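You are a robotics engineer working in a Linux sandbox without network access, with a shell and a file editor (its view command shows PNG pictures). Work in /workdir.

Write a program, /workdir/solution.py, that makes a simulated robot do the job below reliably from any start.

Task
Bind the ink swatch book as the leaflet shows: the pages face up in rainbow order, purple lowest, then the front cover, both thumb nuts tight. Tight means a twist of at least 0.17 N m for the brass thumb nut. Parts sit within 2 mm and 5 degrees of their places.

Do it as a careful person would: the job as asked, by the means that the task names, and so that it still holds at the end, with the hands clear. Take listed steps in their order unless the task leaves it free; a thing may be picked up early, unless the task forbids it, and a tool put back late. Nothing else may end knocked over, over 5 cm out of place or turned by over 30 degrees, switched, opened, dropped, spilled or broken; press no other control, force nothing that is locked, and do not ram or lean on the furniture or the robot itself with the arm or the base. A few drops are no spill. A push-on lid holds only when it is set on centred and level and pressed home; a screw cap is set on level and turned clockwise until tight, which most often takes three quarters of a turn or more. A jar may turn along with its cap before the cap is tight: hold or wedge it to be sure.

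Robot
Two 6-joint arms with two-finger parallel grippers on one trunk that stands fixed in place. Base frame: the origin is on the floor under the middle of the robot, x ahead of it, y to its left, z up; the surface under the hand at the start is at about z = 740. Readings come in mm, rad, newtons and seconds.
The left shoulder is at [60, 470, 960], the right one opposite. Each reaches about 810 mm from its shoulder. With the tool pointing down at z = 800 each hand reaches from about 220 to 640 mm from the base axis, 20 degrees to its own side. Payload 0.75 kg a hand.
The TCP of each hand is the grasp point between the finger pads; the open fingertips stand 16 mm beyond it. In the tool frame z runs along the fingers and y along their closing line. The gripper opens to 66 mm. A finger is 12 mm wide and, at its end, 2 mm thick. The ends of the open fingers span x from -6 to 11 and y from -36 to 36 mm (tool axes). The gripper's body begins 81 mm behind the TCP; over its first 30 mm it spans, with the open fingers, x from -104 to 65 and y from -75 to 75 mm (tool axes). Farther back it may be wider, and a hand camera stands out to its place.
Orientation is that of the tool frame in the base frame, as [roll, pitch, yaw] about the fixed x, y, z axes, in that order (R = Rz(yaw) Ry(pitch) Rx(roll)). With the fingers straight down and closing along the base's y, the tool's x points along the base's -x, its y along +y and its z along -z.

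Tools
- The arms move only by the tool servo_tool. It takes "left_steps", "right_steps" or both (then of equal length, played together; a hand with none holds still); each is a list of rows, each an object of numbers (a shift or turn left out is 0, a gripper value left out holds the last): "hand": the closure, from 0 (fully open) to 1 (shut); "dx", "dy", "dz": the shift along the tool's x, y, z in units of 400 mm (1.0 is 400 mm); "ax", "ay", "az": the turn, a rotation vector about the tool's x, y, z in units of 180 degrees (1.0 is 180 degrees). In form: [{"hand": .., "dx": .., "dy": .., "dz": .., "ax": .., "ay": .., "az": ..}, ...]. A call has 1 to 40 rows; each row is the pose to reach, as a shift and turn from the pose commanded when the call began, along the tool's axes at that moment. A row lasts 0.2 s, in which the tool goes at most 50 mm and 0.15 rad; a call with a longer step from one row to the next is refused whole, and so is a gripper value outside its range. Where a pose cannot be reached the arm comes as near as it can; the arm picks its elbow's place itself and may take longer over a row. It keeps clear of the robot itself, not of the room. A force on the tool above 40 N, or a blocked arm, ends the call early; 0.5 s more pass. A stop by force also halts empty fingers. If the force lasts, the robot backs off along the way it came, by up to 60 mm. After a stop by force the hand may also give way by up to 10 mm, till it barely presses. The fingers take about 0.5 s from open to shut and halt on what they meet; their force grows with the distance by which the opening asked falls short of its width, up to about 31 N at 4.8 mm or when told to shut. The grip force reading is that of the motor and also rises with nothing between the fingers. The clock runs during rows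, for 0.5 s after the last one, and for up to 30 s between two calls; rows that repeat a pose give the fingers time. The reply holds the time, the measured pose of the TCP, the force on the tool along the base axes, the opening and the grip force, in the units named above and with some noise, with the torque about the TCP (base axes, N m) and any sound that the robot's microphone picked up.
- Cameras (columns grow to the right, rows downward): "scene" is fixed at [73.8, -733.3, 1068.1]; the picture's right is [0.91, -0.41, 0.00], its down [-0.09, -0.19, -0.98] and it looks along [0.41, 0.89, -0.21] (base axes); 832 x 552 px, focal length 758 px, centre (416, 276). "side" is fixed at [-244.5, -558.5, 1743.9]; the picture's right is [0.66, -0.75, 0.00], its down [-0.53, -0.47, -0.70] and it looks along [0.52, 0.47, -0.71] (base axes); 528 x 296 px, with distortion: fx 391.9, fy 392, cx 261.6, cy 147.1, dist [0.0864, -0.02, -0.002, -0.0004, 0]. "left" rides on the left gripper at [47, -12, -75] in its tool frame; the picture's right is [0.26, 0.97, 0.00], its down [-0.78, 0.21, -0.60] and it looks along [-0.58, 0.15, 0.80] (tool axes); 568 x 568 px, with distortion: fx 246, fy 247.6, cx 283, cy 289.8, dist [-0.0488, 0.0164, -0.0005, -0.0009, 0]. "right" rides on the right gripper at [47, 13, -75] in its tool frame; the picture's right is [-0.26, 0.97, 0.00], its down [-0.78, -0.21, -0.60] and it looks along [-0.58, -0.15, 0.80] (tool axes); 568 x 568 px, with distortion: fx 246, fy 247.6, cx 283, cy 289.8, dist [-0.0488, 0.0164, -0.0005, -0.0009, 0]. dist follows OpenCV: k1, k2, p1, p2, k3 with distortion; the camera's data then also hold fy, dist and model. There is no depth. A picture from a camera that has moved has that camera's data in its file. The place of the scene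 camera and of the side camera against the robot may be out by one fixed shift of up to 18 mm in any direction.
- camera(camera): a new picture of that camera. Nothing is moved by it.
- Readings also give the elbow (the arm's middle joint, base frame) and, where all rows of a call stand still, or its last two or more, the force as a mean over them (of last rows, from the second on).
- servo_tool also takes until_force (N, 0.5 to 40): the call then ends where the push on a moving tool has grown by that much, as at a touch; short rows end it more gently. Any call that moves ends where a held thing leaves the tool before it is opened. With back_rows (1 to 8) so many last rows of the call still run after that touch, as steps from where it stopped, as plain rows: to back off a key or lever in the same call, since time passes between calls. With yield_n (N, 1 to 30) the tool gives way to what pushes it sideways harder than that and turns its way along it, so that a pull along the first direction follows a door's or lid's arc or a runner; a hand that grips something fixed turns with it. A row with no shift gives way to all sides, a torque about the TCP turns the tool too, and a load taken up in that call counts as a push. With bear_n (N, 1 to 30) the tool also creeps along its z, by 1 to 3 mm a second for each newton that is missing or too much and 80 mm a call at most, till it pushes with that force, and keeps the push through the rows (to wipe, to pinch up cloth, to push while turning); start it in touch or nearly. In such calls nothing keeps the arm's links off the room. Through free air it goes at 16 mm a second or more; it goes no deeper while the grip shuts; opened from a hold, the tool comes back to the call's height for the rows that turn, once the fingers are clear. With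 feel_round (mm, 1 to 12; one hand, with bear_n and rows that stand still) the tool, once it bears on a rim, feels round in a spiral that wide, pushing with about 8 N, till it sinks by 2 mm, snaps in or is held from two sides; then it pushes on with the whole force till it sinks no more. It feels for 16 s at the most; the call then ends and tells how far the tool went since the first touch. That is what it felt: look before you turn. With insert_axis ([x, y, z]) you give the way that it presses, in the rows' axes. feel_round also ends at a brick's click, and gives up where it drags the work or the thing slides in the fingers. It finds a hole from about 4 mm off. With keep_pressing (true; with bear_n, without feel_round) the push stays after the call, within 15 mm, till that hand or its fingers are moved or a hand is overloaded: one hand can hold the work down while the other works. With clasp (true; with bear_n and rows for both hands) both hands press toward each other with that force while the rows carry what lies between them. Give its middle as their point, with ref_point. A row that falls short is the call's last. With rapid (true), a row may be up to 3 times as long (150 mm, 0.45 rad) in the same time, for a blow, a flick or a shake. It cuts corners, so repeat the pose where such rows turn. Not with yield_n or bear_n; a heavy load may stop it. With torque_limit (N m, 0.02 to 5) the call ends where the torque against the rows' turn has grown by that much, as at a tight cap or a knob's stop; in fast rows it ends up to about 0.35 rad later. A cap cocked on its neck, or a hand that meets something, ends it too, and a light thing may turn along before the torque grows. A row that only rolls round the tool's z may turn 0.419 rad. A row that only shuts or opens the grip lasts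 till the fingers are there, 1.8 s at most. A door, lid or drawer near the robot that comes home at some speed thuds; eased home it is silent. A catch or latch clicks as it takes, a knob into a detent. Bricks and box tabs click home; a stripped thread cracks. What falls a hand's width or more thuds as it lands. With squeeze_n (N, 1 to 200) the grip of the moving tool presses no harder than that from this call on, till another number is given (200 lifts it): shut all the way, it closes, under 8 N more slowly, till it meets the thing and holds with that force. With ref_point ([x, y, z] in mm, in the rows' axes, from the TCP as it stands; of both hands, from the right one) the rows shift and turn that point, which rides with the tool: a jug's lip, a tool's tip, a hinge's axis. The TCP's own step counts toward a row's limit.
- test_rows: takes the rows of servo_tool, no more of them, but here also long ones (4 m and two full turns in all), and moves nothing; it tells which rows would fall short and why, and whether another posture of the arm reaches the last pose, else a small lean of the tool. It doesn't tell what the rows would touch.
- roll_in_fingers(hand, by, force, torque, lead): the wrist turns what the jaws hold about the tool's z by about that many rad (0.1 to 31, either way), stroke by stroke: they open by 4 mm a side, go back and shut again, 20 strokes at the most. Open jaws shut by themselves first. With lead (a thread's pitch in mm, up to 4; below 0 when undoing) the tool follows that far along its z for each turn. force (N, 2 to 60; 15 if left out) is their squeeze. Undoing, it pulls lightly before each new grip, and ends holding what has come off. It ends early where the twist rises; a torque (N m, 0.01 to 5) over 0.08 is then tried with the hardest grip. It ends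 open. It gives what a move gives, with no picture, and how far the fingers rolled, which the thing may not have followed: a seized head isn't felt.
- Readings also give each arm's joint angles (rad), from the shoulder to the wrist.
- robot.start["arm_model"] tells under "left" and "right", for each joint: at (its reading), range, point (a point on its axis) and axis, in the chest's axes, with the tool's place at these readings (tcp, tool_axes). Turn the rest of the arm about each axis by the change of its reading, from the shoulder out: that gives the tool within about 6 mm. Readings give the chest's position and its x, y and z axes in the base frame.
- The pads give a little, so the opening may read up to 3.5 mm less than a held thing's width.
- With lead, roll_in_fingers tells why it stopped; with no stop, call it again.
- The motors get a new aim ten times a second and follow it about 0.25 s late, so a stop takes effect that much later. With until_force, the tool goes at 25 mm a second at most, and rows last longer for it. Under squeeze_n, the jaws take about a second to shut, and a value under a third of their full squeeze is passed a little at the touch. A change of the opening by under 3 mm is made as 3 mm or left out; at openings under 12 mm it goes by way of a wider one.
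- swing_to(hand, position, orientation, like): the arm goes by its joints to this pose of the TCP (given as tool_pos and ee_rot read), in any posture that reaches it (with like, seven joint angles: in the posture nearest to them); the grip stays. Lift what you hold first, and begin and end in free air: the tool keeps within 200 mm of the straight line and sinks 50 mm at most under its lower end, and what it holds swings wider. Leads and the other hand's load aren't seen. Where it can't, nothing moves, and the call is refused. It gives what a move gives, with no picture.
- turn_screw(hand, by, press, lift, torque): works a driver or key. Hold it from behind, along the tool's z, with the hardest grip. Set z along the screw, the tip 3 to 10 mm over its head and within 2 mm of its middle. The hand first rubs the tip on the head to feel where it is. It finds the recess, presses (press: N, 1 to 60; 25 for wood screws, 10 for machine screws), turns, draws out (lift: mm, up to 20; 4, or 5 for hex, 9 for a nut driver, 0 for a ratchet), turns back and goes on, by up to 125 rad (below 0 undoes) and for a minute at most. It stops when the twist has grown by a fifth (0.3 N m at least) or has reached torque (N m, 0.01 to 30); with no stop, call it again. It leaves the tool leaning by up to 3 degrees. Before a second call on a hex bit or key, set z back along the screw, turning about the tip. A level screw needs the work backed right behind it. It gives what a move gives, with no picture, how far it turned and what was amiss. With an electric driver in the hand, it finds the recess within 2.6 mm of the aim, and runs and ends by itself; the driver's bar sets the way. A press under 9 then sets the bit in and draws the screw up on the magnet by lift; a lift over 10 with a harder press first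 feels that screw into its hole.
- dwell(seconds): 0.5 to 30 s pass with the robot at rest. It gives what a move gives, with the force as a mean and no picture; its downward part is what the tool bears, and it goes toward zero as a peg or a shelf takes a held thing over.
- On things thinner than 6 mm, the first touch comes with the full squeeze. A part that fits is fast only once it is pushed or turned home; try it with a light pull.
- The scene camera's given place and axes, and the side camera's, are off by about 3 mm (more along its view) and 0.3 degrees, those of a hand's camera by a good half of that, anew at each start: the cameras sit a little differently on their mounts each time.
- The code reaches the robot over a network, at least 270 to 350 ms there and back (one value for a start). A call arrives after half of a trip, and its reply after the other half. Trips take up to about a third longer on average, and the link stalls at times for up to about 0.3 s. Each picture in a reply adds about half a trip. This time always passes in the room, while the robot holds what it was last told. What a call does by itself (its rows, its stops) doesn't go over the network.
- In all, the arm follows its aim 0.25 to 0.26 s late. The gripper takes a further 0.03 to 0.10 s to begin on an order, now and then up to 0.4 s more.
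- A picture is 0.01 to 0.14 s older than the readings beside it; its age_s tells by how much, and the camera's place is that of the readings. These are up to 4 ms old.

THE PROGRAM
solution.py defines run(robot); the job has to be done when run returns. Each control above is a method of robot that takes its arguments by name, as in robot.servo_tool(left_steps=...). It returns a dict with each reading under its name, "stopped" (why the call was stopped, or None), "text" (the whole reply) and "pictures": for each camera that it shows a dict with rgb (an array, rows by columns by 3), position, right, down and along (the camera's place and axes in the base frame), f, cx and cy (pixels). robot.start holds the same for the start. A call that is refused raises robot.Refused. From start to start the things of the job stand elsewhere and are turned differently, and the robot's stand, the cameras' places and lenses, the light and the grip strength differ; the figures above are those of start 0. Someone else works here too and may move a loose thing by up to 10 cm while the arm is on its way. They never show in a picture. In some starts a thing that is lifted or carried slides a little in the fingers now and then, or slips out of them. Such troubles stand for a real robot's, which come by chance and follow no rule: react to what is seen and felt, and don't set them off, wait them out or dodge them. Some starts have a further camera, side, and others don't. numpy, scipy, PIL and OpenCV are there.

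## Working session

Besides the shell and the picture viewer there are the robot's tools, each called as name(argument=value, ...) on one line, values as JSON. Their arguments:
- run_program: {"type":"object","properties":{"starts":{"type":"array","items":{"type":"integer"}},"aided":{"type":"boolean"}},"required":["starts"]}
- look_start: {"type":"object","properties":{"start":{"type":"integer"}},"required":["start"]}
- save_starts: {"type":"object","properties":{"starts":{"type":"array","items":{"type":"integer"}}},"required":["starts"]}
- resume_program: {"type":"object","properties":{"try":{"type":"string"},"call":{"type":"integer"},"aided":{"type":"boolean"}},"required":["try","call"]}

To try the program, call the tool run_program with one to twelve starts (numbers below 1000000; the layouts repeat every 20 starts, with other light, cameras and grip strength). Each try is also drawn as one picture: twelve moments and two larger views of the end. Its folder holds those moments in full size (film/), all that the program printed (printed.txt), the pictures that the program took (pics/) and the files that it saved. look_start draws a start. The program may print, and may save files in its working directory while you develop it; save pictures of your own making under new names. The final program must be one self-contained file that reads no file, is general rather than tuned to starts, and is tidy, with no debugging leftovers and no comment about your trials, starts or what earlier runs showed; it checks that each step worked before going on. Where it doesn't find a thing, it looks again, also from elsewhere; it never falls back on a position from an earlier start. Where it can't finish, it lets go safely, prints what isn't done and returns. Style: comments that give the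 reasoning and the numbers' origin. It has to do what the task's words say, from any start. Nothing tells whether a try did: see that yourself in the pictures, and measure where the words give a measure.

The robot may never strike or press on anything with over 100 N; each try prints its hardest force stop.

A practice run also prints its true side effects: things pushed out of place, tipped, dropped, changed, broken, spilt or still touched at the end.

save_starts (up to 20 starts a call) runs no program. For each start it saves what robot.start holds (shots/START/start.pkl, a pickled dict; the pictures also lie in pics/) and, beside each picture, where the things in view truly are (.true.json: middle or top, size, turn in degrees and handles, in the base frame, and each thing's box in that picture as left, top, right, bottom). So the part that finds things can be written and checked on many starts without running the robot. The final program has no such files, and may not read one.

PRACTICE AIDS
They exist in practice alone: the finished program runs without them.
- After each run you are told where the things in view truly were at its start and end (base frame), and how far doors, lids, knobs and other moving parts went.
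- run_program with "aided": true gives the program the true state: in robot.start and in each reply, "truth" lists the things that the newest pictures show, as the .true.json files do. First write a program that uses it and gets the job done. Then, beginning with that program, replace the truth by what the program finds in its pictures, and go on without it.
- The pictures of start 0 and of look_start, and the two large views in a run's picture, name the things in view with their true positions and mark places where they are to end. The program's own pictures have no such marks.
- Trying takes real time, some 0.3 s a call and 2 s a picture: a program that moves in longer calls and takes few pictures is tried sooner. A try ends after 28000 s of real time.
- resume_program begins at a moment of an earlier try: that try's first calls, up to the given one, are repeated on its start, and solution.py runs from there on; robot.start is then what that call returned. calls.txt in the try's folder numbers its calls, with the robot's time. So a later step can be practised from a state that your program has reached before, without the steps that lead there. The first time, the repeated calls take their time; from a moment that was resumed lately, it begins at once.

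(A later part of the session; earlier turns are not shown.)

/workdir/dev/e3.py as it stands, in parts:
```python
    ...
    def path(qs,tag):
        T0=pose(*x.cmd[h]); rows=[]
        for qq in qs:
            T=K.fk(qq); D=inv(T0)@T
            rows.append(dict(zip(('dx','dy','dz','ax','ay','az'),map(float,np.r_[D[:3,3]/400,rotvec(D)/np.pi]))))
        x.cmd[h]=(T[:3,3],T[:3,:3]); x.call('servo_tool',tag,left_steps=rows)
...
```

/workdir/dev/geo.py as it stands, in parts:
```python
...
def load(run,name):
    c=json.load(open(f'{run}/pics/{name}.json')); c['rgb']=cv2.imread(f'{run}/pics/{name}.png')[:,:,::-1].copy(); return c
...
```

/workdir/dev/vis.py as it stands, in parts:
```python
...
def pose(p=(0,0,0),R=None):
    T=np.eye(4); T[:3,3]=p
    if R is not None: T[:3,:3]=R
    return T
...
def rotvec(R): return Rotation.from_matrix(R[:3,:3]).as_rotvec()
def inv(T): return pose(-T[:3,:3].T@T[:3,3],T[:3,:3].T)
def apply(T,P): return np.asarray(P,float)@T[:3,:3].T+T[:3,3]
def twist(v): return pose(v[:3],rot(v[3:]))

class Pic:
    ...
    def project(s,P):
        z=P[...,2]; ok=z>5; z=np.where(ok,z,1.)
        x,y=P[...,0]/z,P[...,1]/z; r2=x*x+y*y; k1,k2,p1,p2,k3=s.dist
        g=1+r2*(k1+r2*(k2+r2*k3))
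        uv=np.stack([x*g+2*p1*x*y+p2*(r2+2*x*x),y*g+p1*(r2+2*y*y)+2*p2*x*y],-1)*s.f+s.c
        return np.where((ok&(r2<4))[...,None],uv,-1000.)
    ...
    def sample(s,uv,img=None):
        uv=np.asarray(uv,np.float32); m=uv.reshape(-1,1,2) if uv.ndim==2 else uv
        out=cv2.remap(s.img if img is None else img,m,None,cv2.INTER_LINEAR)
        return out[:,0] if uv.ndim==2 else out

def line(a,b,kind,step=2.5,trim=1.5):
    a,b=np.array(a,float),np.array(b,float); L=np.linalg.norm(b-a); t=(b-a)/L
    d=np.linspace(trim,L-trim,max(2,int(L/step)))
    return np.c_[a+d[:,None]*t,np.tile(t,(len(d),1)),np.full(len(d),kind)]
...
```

```bash
cd /workdir; cat dev/kin.py dev/lib0.py dev/e3.py dev/geo.py dev/truthfit.py; cat tmp/mont.py tmp/crop.py
```

```text
class Kin:
    def __init__(s,start,h):
        m=start['arm_model'][h]; j=[0,1,3,4,5,6]
        s.q0=np.array(m['at'])[j]; s.range=np.array(m['range'])[j]
        chest=pose(start['chest position'],np.array(start['chest axes']).T)
        s.pt=apply(chest,np.array(m['point'])[j]); s.ax=np.array(m['axis'])[j]@chest[:3,:3].T
        s.ax/=np.linalg.norm(s.ax,axis=1,keepdims=True)
        s.T0=chest@pose(m['tcp'],Rotation.from_matrix(np.array(m['tool_axes']).T).as_matrix())
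    def fk(s,q,jac=False):
        T=np.eye(4); ax=[];pt=[]
        for a,p,d in zip(s.ax,s.pt,q-s.q0):
            ax.append(T[:3,:3]@a); pt.append(apply(T,p)); R=rot(a*d); T=T@pose(p-R@p,R)
        T=T@s.T0
        if jac: return T,np.r_[np.cross(ax,T[:3,3]-np.array(pt)).T,np.array(ax).T]
        return T
    def ik(s,T,q):
        q=np.array(q,float); w=np.array([1,1,1,200,200,200.])
        for _ in range(60):
            F,J=s.fk(q,True); e=np.r_[T[:3,3]-F[:3,3],rotvec(T[:3,:3]@F[:3,:3].T)]*w; J=J*w[:,None]
            if np.abs(e).max()<1e-3: break
            d=np.linalg.solve(J.T@J+np.eye(6),J.T@e); q+=d*min(1,0.3/np.abs(d).max())
        return q
import pickle, numpy as np, cv2, time
from scipy.spatial.transform import Rotation as Ro
np.set_printoptions(precision=2,suppress=True,linewidth=200)
def rot(v): return Ro.from_rotvec(v).as_matrix()
def down(yaw): return Ro.from_euler('xyz',[np.pi,0,yaw]).as_matrix()
class X:
    def __init__(s,robot):
        s.r=robot; s.last=robot.start; s.log=[]; s.cmd={}
        for h in('left','right'):
            p,R=s.pose(h); s.cmd[h]=(p,R)
    def pose(s,h):
        return np.array(s.last[h+'_tool_pos'],float),Ro.from_euler('xyz',s.last[h+'_ee_rot']).as_matrix()
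    def call(s,name,tag='',**k):
        r=getattr(s.r,name)(**k)
        if 'left_tool_pos' in r: s.last=r
        s.log.append((name,tag,k,{a:b for a,b in r.items()},dict(s.cmd)))
        return r
    def show(s,h,tag=''):
        p,R=s.pose(h); cp,cR=s.cmd[h]; r=s.last
        print(f"{tag:10s} t={r['time_s']:.1f} cmd {cp} err {p-cp} rot {np.degrees(Ro.from_matrix(R@cR.T).as_rotvec())} F {r[h+'_ft_force']} M {r[h+'_moment']} w {r[h+'_gripper_width']} g {r[h+'_grip_force']} q {r[h+'_joint angles']} {r['stopped']}")
    def go(s,h,p=None,R=None,step=30,hold=0,hand=None,tag='',**k):
        p0,R0=s.cmd[h]; p=p0 if p is None else np.array(p,float); R=R0 if R is None else R
        d=R0.T@(p-p0); a=Ro.from_matrix(R0.T@R).as_rotvec()
        n=int(max(1,np.ceil(np.linalg.norm(d)/step),np.ceil(np.linalg.norm(a)/0.12)))
        rows=[]
        for f in list(np.arange(1,n+1)/n)+[1]*hold:
            row=dict(zip(('dx','dy','dz','ax','ay','az'),map(float,np.r_[d*f/400,a*f/np.pi])))
            if hand is not None: row['hand']=hand
            rows.append(row)
        s.cmd[h]=(p,R)
        r=s.call('servo_tool',tag,**{h+'_steps':rows},**k); s.show(h,tag); return r
    def settle(s,h,p,R,n=2,tag=''):
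        p=np.array(p,float)
        for i in range(n):
            q,Q=s.pose(h); cp,cR=s.cmd[h]
            s.go(h,cp+p-q,R@Q.T@cR,tag=tag)
    def pic(s,c,tag=''):
        return s.call('camera',tag,camera=c)
    def save(s): pickle.dump(s.log,open('log.pkl','wb'))
def run(robot):
    x=X(robot); x.show=lambda *a:None; h='left'; K=Kin(robot.start,h); rng=np.random.default_rng(0)
    def q(): return np.array(x.last[h+'_joint angles'])[[0,1,3,4,5,6]]
    def path(qs,tag):
        T0=pose(*x.cmd[h]); rows=[]
        for qq in qs:
            T=K.fk(qq); D=inv(T0)@T
            rows.append(dict(zip(('dx','dy','dz','ax','ay','az'),map(float,np.r_[D[:3,3]/400,rotvec(D)/np.pi]))))
        x.cmd[h]=(T[:3,3],T[:3,:3]); x.call('servo_tool',tag,left_steps=rows)
    try:
        x.go('right',[330,-300,1020])
        x.go(h,[420,135,850],down(np.pi/2)); q0=K.ik(pose(*x.cmd[h]),q())
        for name,A in (('w',np.array([0,0,0,1,1,1.])),('we',np.array([.4,0,1,0,0,1.])),('all',np.array([.4,-2,1,1,1,1.]))):
            for amp in (15,30,-30):
                for prof in ((1,0),(1,1,0),(1,1,.6,.3,0),(1,-.6,.3,0)):
                    for k in range(10):
                        t=q0+rng.uniform(-3,3,6)*1e-3*(A!=0)
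                        tag=f'{name} {amp} {prof}'
                        path([t+A*amp*1e-3*f for f in prof],tag)
                        x.call('dwell',tag,seconds=0.5)
    finally: x.save()
import pickle, numpy as np, cv2, json
from scipy.spatial.transform import Rotation as Ro
np.set_printoptions(precision=2,suppress=True,linewidth=200)
def KD(c):
    return np.array([[c['f'],0,c['cx']],[0,c.get('fy',c['f']),c['cy']],[0,0,1.]]),np.array(c.get('dist',np.zeros(5)),float)
def pnp(c,P,uv):
    K,D=KD(c); P=np.array(P,float); uv=np.array(uv,float)
    ok,r,t=cv2.solvePnP(P,uv,K,D,flags=cv2.SOLVEPNP_SQPNP)
    r,t=cv2.solvePnPRefineLM(P,uv,K,D,r,t)
    T=np.eye(4);T[:3,:3]=cv2.Rodrigues(r)[0];T[:3,3]=t.ravel();return T
def proj(c,T,P):
    K,D=KD(c)
    return cv2.projectPoints(np.array(P,float).reshape(-1,3),cv2.Rodrigues(T[:3,:3])[0],T[:3,3].copy(),K,D)[0].reshape(-1,2)
def rect(c,T,x0,x1,y0,y1,z=0,s=8):
    # picture: +x up, +y left
    X,Y=np.meshgrid(np.arange(x1,x0,-1/s),np.arange(y1,y0,-1/s),indexing='ij')
    uv=proj(c,T,np.c_[X.ravel(),Y.ravel(),np.full(X.size,z)]).reshape(*X.shape,2).astype(np.float32)
    return cv2.remap(c['rgb'],uv[...,0],uv[...,1],cv2.INTER_CUBIC)
def grid(im,x0,x1,y0,y1,s=8,st=10):
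    im=im.copy()
    for x in range(int(np.ceil(x0/st))*st,int(x1)+1,st):
        r=int(round((x1-x)*s)); cv2.line(im,(0,r),(im.shape[1],r),(0,255,255),1); cv2.putText(im,str(x),(0,r-2),0,.4,(0,0,0))
    for y in range(int(np.ceil(y0/st))*st,int(y1)+1,st):
        r=int(round((y1-y)*s)); cv2.line(im,(r,0),(r,im.shape[0]),(0,255,255),1); cv2.putText(im,str(y),(r+2,10),0,.4,(0,0,0))
    return im
def load(run,name):
    c=json.load(open(f'{run}/pics/{name}.json')); c['rgb']=cv2.imread(f'{run}/pics/{name}.png')[:,:,::-1].copy(); return c
def given(c):
    T=np.eye(4);T[:3,:3]=np.array([c['right'],c['down'],c['along']]).T;T[:3,3]=c['position'];return T
import sys; sys.path.insert(0,'/workdir/dev')
from geo import *
from vis import *
TABS=dict(purple=-52.5,blue=-31.5,green=-10.5,yellow=10.5,orange=31.5,red=52.5,cover=None)
LAY=dict(purple=(0,-190),blue=(88,190),green=(-88,-190),yellow=(-88,190),orange=(88,-190),red=(0,190),cover=(92,0))
BOOK={0:(420,35),1:(420,135),2:(420,135),3:(420,185),4:(470,185),5:(420,135),6:(370,35),7:(520,85),8:(420,135),9:(370,35),10:(420,135),11:(420,235),12:(420,135),13:(420,135),14:(420,135),15:(420,135),16:(420,185),17:(370,35),18:(520,135),19:(470,35)}
def board_edges(names=LAY):
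    out=[]
    for n in names:
        E=page_edges(TABS[n],label=(-20.2,4.0,50)); E[:,:2]+=LAY[n]; out.append(E)
    return np.vstack(out)
def locate(c,start,names=LAY,search=True):
    p=Pic(c); p.free=1-finger_mask(p).astype(np.float32)
    B=pose((*BOOK[start%20],763)); E=board_edges(names); best=None
    T0=inv(p.given)@B
    rng=np.random.default_rng(0)
    for k in range(25 if search else 1):
        T=twist(np.r_[0,0,0,rng.normal(size=3)*0.05*(k>0)])@T0
        T,i=fit(p,T,E[::3],(14,10,6,3))
        if best is None or i['inl'].sum()>best[1]['inl'].sum(): best=T,i
        if i['inl'].sum()>0.75*i['seen'].sum(): break
    T,i=fit(p,best[0],E,(4,3,2,2))
    return p,B@inv(T),i
def locate2(c,start,C0,names=LAY):
    p=Pic(c); p.free=1-finger_mask(p).astype(np.float32)
    B=pose((*BOOK[start%20],763)); E=board_edges(names)
    T,i=fit(p,inv(C0)@B,E,(8,6,4,3,2,2))
    return p,B@inv(T),i
import sys,cv2,numpy as np
out=sys.argv[1]; cols=int(sys.argv[2]); sc=float(sys.argv[3]); ims=[]
for f in sys.argv[4:]:
    im=cv2.imread(f)
    im=cv2.resize(im,None,fx=sc,fy=sc,interpolation=cv2.INTER_CUBIC if sc>1 else cv2.INTER_AREA)
    if ims and im.shape!=ims[0].shape: im=cv2.resize(im,ims[0].shape[1::-1])
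    cv2.putText(im,f.split('/')[-1][:-4],(5,20),0,0.6,(0,255,255),2); ims.append(im)
while len(ims)%cols: ims.append(np.zeros_like(ims[0]))
cv2.imwrite(out,np.vstack([np.hstack(ims[i:i+cols]) for i in range(0,len(ims),cols)]))
import sys,cv2,numpy as np
# out cols size  file:x:y:half ...
out=sys.argv[1]; cols=int(sys.argv[2]); S=int(sys.argv[3]); ims=[]
for a in sys.argv[4:]:
    f,x,y,h=a.split(':'); x,y,h=int(x),int(y),int(h)
    im=cv2.imread(f); im=cv2.copyMakeBorder(im,h,h,h,h,0)[y:y+2*h,x:x+2*h]
    im=cv2.resize(im,(S,S),interpolation=cv2.INTER_CUBIC)
    cv2.putText(im,f.split('/')[-1][:-4],(5,20),0,0.6,(0,255,255),2); ims.append(im)
while len(ims)%cols: ims.append(np.zeros_like(ims[0]))
cv2.imwrite(out,np.vstack([np.hstack(ims[i:i+cols]) for i in range(0,len(ims),cols)]))
```

View /workdir/start0/pics/000_scene.png

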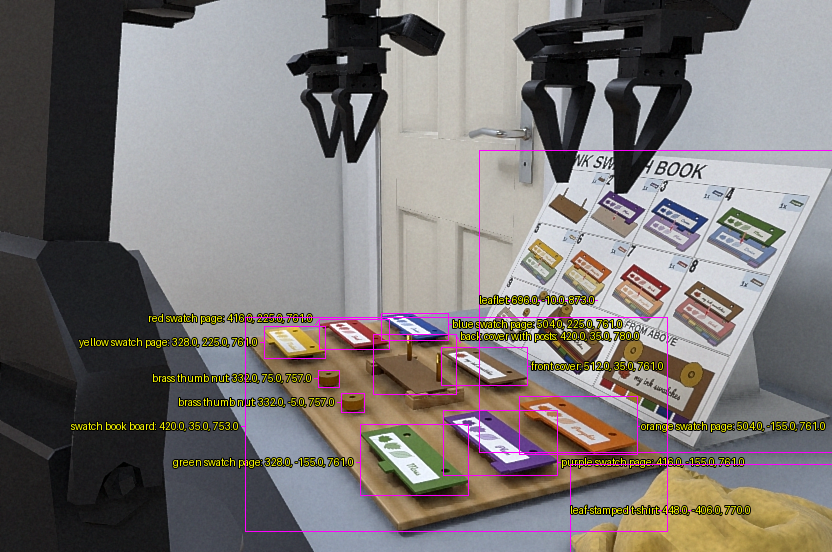

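View /workdir/start0/pics/000_left.png

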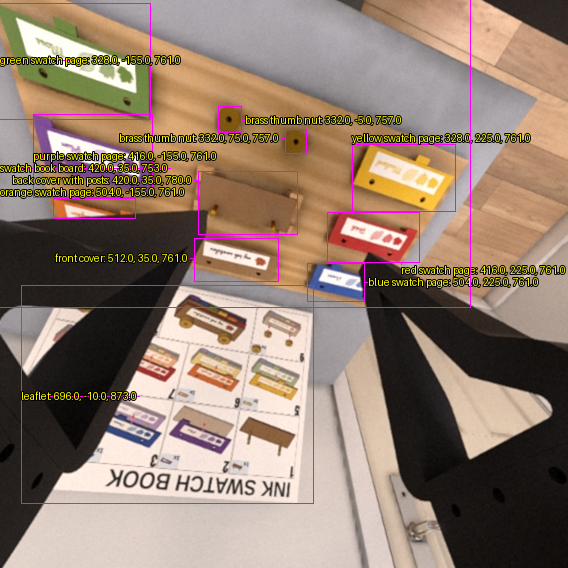

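```bash
cd /workdir; python3 tmp/crop.py tmp/a.png 4 450 runs/002_start0/pics/093_left.png:190:220:60 runs/002_start0/pics/093_left.png:385:275:60 shots/3/pics/000_left.png:190:220:60 shots/3/pics/000_left.png:385:275:60 shots/7/pics/000_left.png:190:220:60 shots/7/pics/000_left.png:385:275:60 shots/12/pics/000_right.png:190:275:60 shots/12/pics/000_right.png:385:220:60; ls shots/3 shots/3/pics
```

```text
shots/3:
pics
start.pkl

shots/3/pics:
000_left.json
000_left.png
000_left.true.json
000_right.json
000_right.png
000_right.true.json
000_scene.json
000_scene.png
000_scene.true.json
000_side.json
000_side.png
000_side.true.json
```

View /workdir/tmp/a.png

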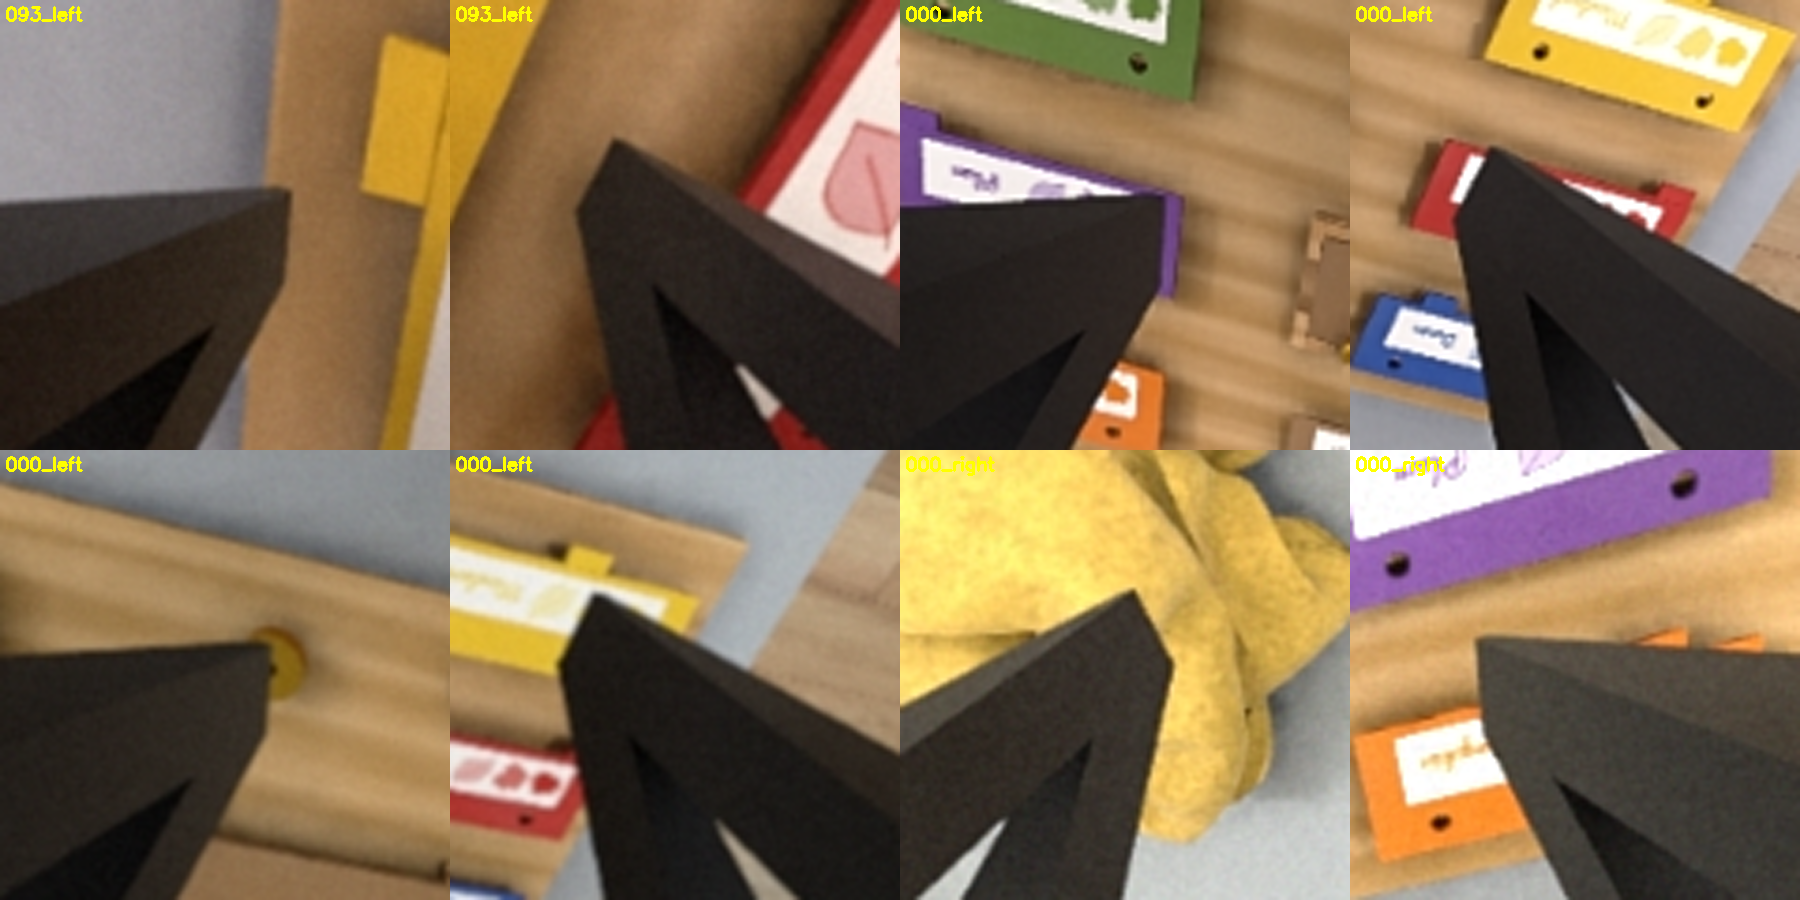

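View /workdir/runs/002_start0/pics/093_left.png

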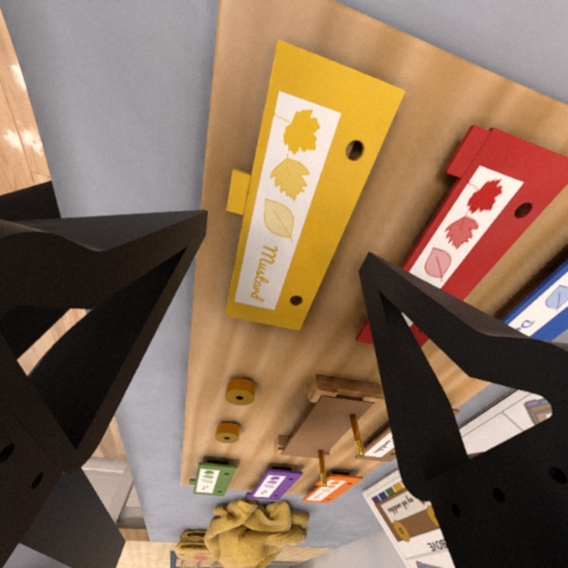

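```bash
cd /workdir; cat > tmp/fing.py <<'E'
import sys; sys.path.insert(0,'dev')
from geo import *; from vis import *
def tool(r,h): return pose(r[h+'_tool_pos'],Ro.from_euler('xyz',r[h+'_ee_rot']).as_matrix())
M={}
for h in('left','right'):
    Ms=[]
    for s in range(20):
        r=pickle.load(open(f'shots/{s}/start.pkl','rb')); p=Pic(r['pictures'][h]); Ms.append(inv(tool(r,h))@p.given)
    Ms=np.array(Ms); print(h,Ms[:,:3,3].mean(0),Ms[:,:3,3].std(0)); print(np.degrees([rotvec(inv(Ms[0])@m) for m in Ms]).std(0))
    M[h]=Ms.mean(0)
    # average picture on finger planes
    for sg in(-1,1):
        acc=[]
        for s in range(20):
            r=pickle.load(open(f'shots/{s}/start.pkl','rb')); p=Pic(r['pictures'][h]); m=inv(tool(r,h))@p.given
            X,Z=np.meshgrid(np.arange(-30,30,.125),np.arange(-45,25,.125))
            uv=p.project(apply(inv(m),np.stack([X,np.full(X.shape,sg*33.),Z],-1)))
            acc.append((p.sample(uv).max(2)<80)*255.)
        im=np.mean(acc,0).astype(np.uint8); im=cv2.cvtColor(im,cv2.COLOR_GRAY2BGR)
        for x in range(-30,30,10): cv2.line(im,(int((x+30)*8),0),(int((x+30)*8),560),(0,0,255),1)
        for z in range(-40,25,10): cv2.line(im,(0,int((z+45)*8)),(480,int((z+45)*8)),(0,0,255),1)
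        cv2.imwrite(f'tmp/f_{h}{sg}.png',im)
E
python3 tmp/fing.py; python3 tmp/mont.py tmp/a.png 4 1 tmp/f_left-1.png tmp/f_left1.png tmp/f_right-1.png tmp/f_right1.png
```

```text
left [ 46.89 -12.25 -75.86] [0.87 0.69 0.16]
[0.05 0.05 0.06]
right [ 47.08  12.91 -74.94] [0.8  0.8  0.15]
[0.04 0.04 0.05]
```

View /workdir/tmp/a.png

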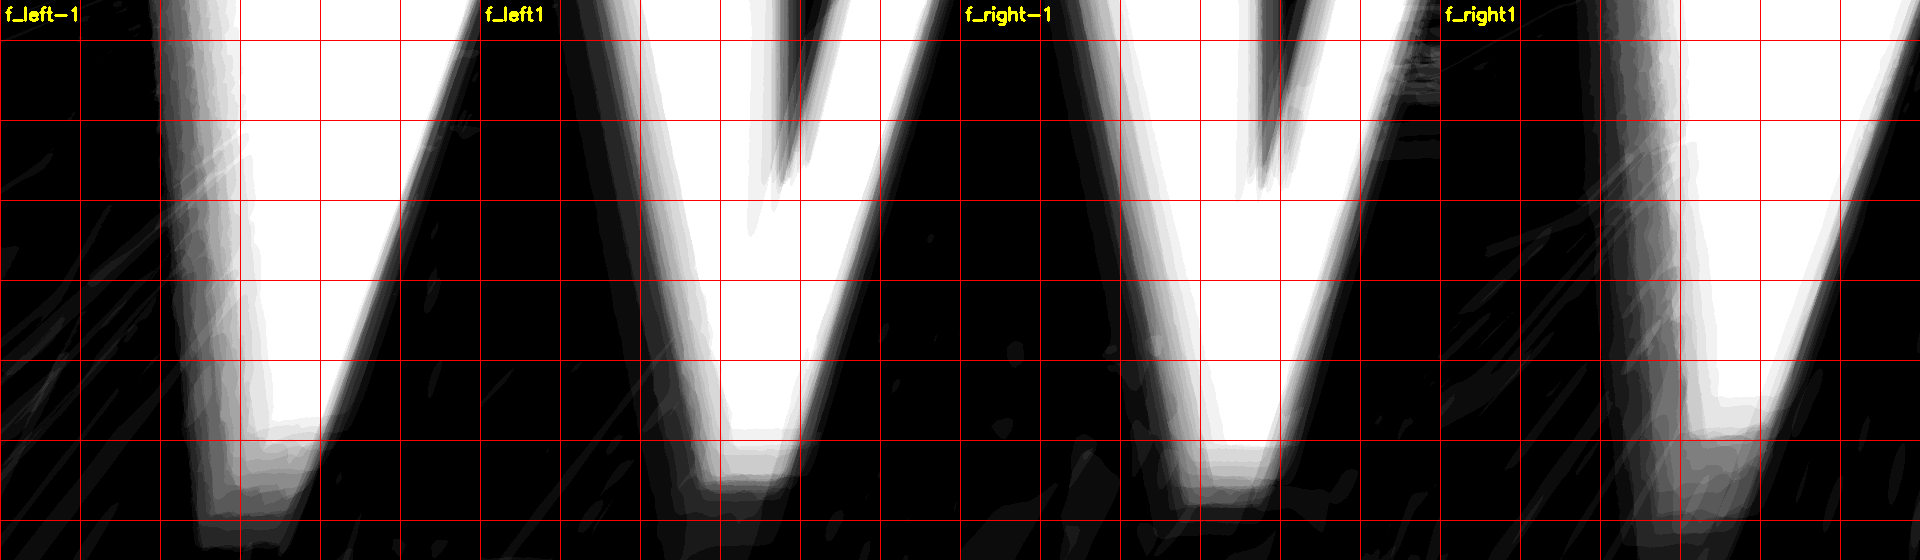

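```bash
cd /workdir; cat > tmp/fing2.py <<'E'
import sys; sys.path.insert(0,'dev')
from geo import *; from vis import *
from scipy.optimize import least_squares
from scipy.sparse import lil_matrix
def tool(r,h): return pose(r[h+'_tool_pos'],Ro.from_euler('xyz',r[h+'_ee_rot']).as_matrix())
def segs(m,sg):
    xa,sa,x0,y0,sx,sy,zt=m
    return [((xa,sg*33,zt),(x0,sg*33,zt)),((xa,sg*33,zt),(xa-sa*36,sg*33,zt-36)),((x0,sg*y0,zt),(x0+sx*24,sg*(y0+sy*24),zt-24))]
def model(m):
    E=[];N=[]
    for sg in(-1,1):
        for (a,b),inw,st in zip(segs(m,sg),((0,0,-1),(1,0,0),(-1,0,0)),(1.,2.5,2.)):
            n={1.:7,2.5:14,2.:11}[st]; a=np.array(a);b=np.array(b); t=(b-a)/np.linalg.norm(b-a)
            for f in np.linspace(.15 if st==1 else .06,.85 if st==1 else 1,n): E.append(np.r_[a+f*(b-a),t,inw])
    return np.array(E)
def find(p,T,E,reach):
    uv=p.project(apply(T,E[:,:3])); t=p.project(apply(T,E[:,:3]+.2*E[:,3:6]))-uv; t/=np.linalg.norm(t,axis=1,keepdims=True)
    n=np.c_[-t[:,1],t[:,0]]; n*=np.sign(((p.project(apply(T,E[:,:3]+.2*E[:,6:9]))-uv)*n).sum(1))[:,None]
    d=np.arange(-reach-1.5,reach+1.6,.5); g=uv[:,None]+d[None,:,None]*n[:,None]
    pr=sum(p.sample(g+k*t[:,None]) for k in(-1,0,1)).max(2)/3
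    G=(pr[:,:-2]-pr[:,2:])*(np.c_[pr[:,5:],pr[:,-3:]]<105); d=d[1:-1]
    k=np.argmax(G[:,1:-1],1)+1;i=np.arange(len(E));a,b,c=G[i,k-1],G[i,k],G[i,k+1]
    off=d[k]+.25*np.clip((a-c)/np.minimum(a-2*b+c,-1e-6),-1,1)
    return uv+off[:,None]*n,n,np.minimum(np.maximum(b,0)/20,1)
D=[]
for h in('left','right'):
    rs=[pickle.load(open(f'shots/{s}/start.pkl','rb')) for s in range(20)]
    Ms=np.array([inv(tool(r,h))@Pic(r['pictures'][h]).given for r in rs]); M=Ms.mean(0); M[:3,:3]=Ro.from_matrix(M[:3,:3]).as_matrix()
    for r,m in zip(rs,Ms): D.append((Pic(r['pictures'][h]),M,m))
x=np.r_[-2,.22,7.5,35,.25,.1,16,np.zeros(6*40)]
sig=np.array([1.5,1.5,3,.003,.003,.003])
for reach in(14,8,4,2):
    E=model(x[:7]); obs=[find(p,inv(M@twist(x[7+6*i:13+6*i])),E,reach) for i,(p,M,_) in enumerate(D)]
    def res(x):
        E=model(x[:7]); out=[]
        for i,((p,M,_),(hit,n,w)) in enumerate(zip(D,obs)):
            v=x[7+6*i:13+6*i]; r=((hit-p.project(apply(inv(M@twist(v)),E[:,:3])))*n).sum(1)*w
            c=reach/5; out.append(np.r_[r/np.sqrt(1+(r/c)**2)/.4,v/sig])
        return np.concatenate(out)
    n=len(E)+6; S=lil_matrix((40*n,len(x))); S[:,:7]=1
    for i in range(40): S[i*n:(i+1)*n,7+6*i:13+6*i]=1
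    o=least_squares(res,x,jac_sparsity=S,x_scale=np.r_[1,.03,1,1,.03,.03,1,np.tile(sig,40)],max_nfev=30); x=o.x
    print(reach,x[:7],np.sqrt(2*o.cost/40/n))
V=x[7:].reshape(40,6)
for i,(v,(p,M,m)) in enumerate(zip(V,D)): print(i,v[:3],np.degrees(v[3:]),'given',(inv(M)@m)[:3,3],'tool',(M@twist(v))[:3,3]-M[:3,3],np.abs(o.fun[i*n:(i+1)*n-6]).mean()*.4)
print(V[:20].mean(0),V[20:].mean(0),V.std(0))
E
python3 tmp/fing2.py
```

```text
14 [-1.57  0.17  9.08 32.44  0.27  0.16 16.87] 1.1934695672674338
8 [-1.67  0.17  9.3  30.18  0.26  0.25 16.78] 1.0122982704956947
4 [-1.28  0.2   8.9  32.65  0.23  0.34 16.2 ] 0.8147558455049958
2 [-1.39  0.21  8.1  35.91  0.22  0.36 16.01] 0.5077448416036247
0 [-1.42  0.23  1.22] [ 0.03 -0.04 -0.11] given [0.84 0.35 0.3 ] tool [-1.25 -1.14  0.84] 0.1425653981182912
1 [-0.35  0.16 -1.34] [ 0.01  0.   -0.12] given [-0.    0.6   0.67] tool [ 0.56 -0.51 -1.17] 0.14434739225027476
2 [-0.47 -0.27  2.58] [ 0.02 -0.02 -0.18] given [-0.44 -0.96 -0.72] tool [-1.4  -0.11  2.23] 0.1458455682733155
3 [ 1.02 -0.35  1.27] [ 0.09  0.06 -0.23] given [0.94 0.12 0.2 ] tool [-0.2   1.11  1.23] 0.1658276800181722
4 [-1.17 -0.67  0.5 ] [ 0.01 -0.11  0.13] given [ 0.84 -0.84 -0.48] tool [-0.07 -1.19  0.8 ] 0.15791365691440354
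5 [-0.32  1.02 -0.82] [-0.04 -0.04 -0.11] given [-0.81  0.6   0.68] tool [-0.4  -0.22 -1.27] 0.14497423540797633
6 [ 0.94  1.35 -6.63] [ 0.06  0.13 -0.02] given [-1.52 -0.21 -0.36] tool [ 3.02  0.18 -6.12] 0.16912739968931723
7 [ 0.42 -0.01  0.98] [ 0.06  0.08 -0.07] given [-0.55  0.85  0.55] tool [-0.45  0.56  0.79] 0.15996917379506057
8 [ 0.55 -0.35 -1.4 ] [ 0.04  0.11 -0.03] given [ 0.46 -0.76 -0.45] tool [ 1.22  0.25 -0.91] 0.16448424565001532
9 [0.15 1.51 1.55] [-0.    0.02 -0.19] given [0.02 0.75 0.4 ] tool [-2.03  0.69  0.34] 0.15166012170599488
10 [ 1.35 -1.96 -3.38] [0.07 0.11 0.05] given [-0.18 -1.07 -0.57] tool [ 3.82  0.39 -1.55] 0.17117692566604203
11 [ 0.45 -0.58  2.36] [-0.01 -0.02 -0.12] given [-0.78  0.68  0.35] tool [-0.8   0.68  2.23] 0.16143621633327898
12 [-1.26 -1.41  1.7 ] [ 0.06 -0.02 -0.13] given [0.61 0.64 0.05] tool [-0.21 -1.25  2.2 ] 0.13404655472262536
13 [-0.71 -0.9   1.67] [ 0.06 -0.03  0.08] given [0.11 0.64 0.23] tool [-0.45 -0.62  1.87] 0.14899003364030847
14 [ 0.38  0.16 -0.75] [0.02 0.07 0.01] given [0.46 0.03 0.48] tool [ 0.41  0.28 -0.7 ] 0.16660886133906047
15 [-1.14  0.48 -0.62] [ 0.05 -0.01 -0.19] given [-0.59  0.7   0.37] tool [-0.31 -1.1  -0.78] 0.13799297669410718
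16 [-0.59 -0.81 -3.22] [ 0.05  0.03 -0.  ] given [ 0.52 -0.93 -0.61] tool [ 2.33 -1.23 -2.11] 0.16110283055422447
17 [ 1.02  1.28 -1.69] [-0.    0.07 -0.06] given [-1.13 -0.68 -0.56] tool [ 0.25  0.99 -2.12] 0.143219500700539
18 [0.98 0.11 3.65] [ 0.03  0.02 -0.16] given [ 0.92 -1.07 -0.93] tool [-1.94  1.53  2.86] 0.14961695434614472
19 [-0.21 -0.03 -1.73] [0.07 0.05 0.01] given [0.31 0.57 0.37] tool [ 0.97 -0.47 -1.37] 0.13506721220228296
20 [-0.19 -1.62  2.65] [0.05 0.04 0.19] given [ 0.85 -0.57 -0.07] tool [-0.22 -0.25  3.1 ] 0.16058690857913183
21 [-1.48 -0.39  1.71] [ 0.01 -0.02  0.2 ] given [0.81 0.14 0.2 ] tool [-0.3  -1.61  1.61] 0.14370325219726537
22 [ 0.15  1.39 -2.74] [-0.06  0.07 -0.18] given [-1.56  0.06  0.1 ] tool [ 0.46  0.28 -3.03] 0.14497588891671007
23 [-0.44 -0.32  2.35] [-0.01 -0.06  0.21] given [ 0.84 -0.83 -0.41] tool [-0.99 -0.72  2.08] 0.13043109489665747
24 [-0.96 -0.18  0.86] [-0.   -0.08 -0.06] given [-0.87 -1.   -0.69] tool [-0.11 -1.02  0.79] 0.15849332563638707
25 [-0.71  1.    1.6 ] [-0.01 -0.11  0.14] given [0.27 0.5  0.52] tool [-1.52 -1.14  0.69] 0.1513265727069002
26 [ 0.48 -0.66 -0.45] [0.01 0.04 0.04] given [-0.8   1.28  0.8 ] tool [0.65 0.67 0.04] 0.1266177421715396
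27 [-1.95  0.61 -1.78] [-0.02 -0.07 -0.1 ] given [0.49 1.01 0.65] tool [ 1.05 -1.74 -1.79] 0.1412734022047429
28 [-0.54 -0.15 -3.54] [-0.03  0.02 -0.  ] given [-0.54 -0.82 -0.81] tool [ 2.3   0.05 -2.75] 0.16452192334321725
29 [ 0.04 -0.72  1.46] [0.05 0.01 0.14] given [0.93 0.03 0.12] tool [-0.3  -0.04  1.6 ] 0.1414737298897861
30 [ 0.31 -0.43  2.28] [-0.03  0.09 -0.1 ] given [-1.27  0.27 -0.31] tool [-1.06  0.04  2.09] 0.15120712992532626
31 [-0.52  0.34  1.7 ] [-0.04  0.06 -0.08] given [0.54 0.85 0.69] tool [-1.12 -0.83  1.16] 0.13447950216345878
32 [1.73 0.24 3.61] [-0.08  0.22 -0.03] given [ 0.48 -0.28 -0.31] tool [-2.71  1.07  2.75] 0.16732344467957724
33 [ 0.82 -0.54  1.06] [0.01 0.07 0.24] given [ 0.58  0.21 -0.02] tool [-0.4   0.74  1.17] 0.15992711853474206
34 [-1.    1.16 -0.69] [-0.06  0.01  0.23] given [ 0.69 -0.34 -0.23] tool [-0.25 -1.1  -1.24] 0.1607087284346098
35 [ 0.53 -0.8   0.86] [0.06 0.03 0.26] given [0.19 0.71 0.43] tool [-0.01  0.54  1.17] 0.13697538129765194
36 [ 1.17  0.99 -2.55] [-0.03  0.08 -0.02] given [-0.58 -0.64 -0.33] tool [ 0.4   1.31 -2.63] 0.13789588364146144
37 [-0.37  1.57 -2.77] [-0.02 -0.03  0.2 ] given [-1.24  0.51  0.18] tool [ 0.48 -0.26 -3.16] 0.13310852365595713
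38 [ 0.48  1.6  -0.4 ] [-0.05  0.04  0.28] given [-0.68 -0.97 -0.51] tool [-1.13  0.2  -1.27] 0.1506172129268115
39 [-0.4  -1.52  0.45] [ 0.03 -0.01  0.11] given [ 0.88 -0.12 -0.  ] tool [ 1.02 -0.14  1.27] 0.12917006036182485
[-0.02 -0.05 -0.21  0.    0.   -0.  ] [-0.14  0.08  0.28 -0.    0.    0.  ] [0.86 0.92 2.22 0.   0.   0.  ]
```

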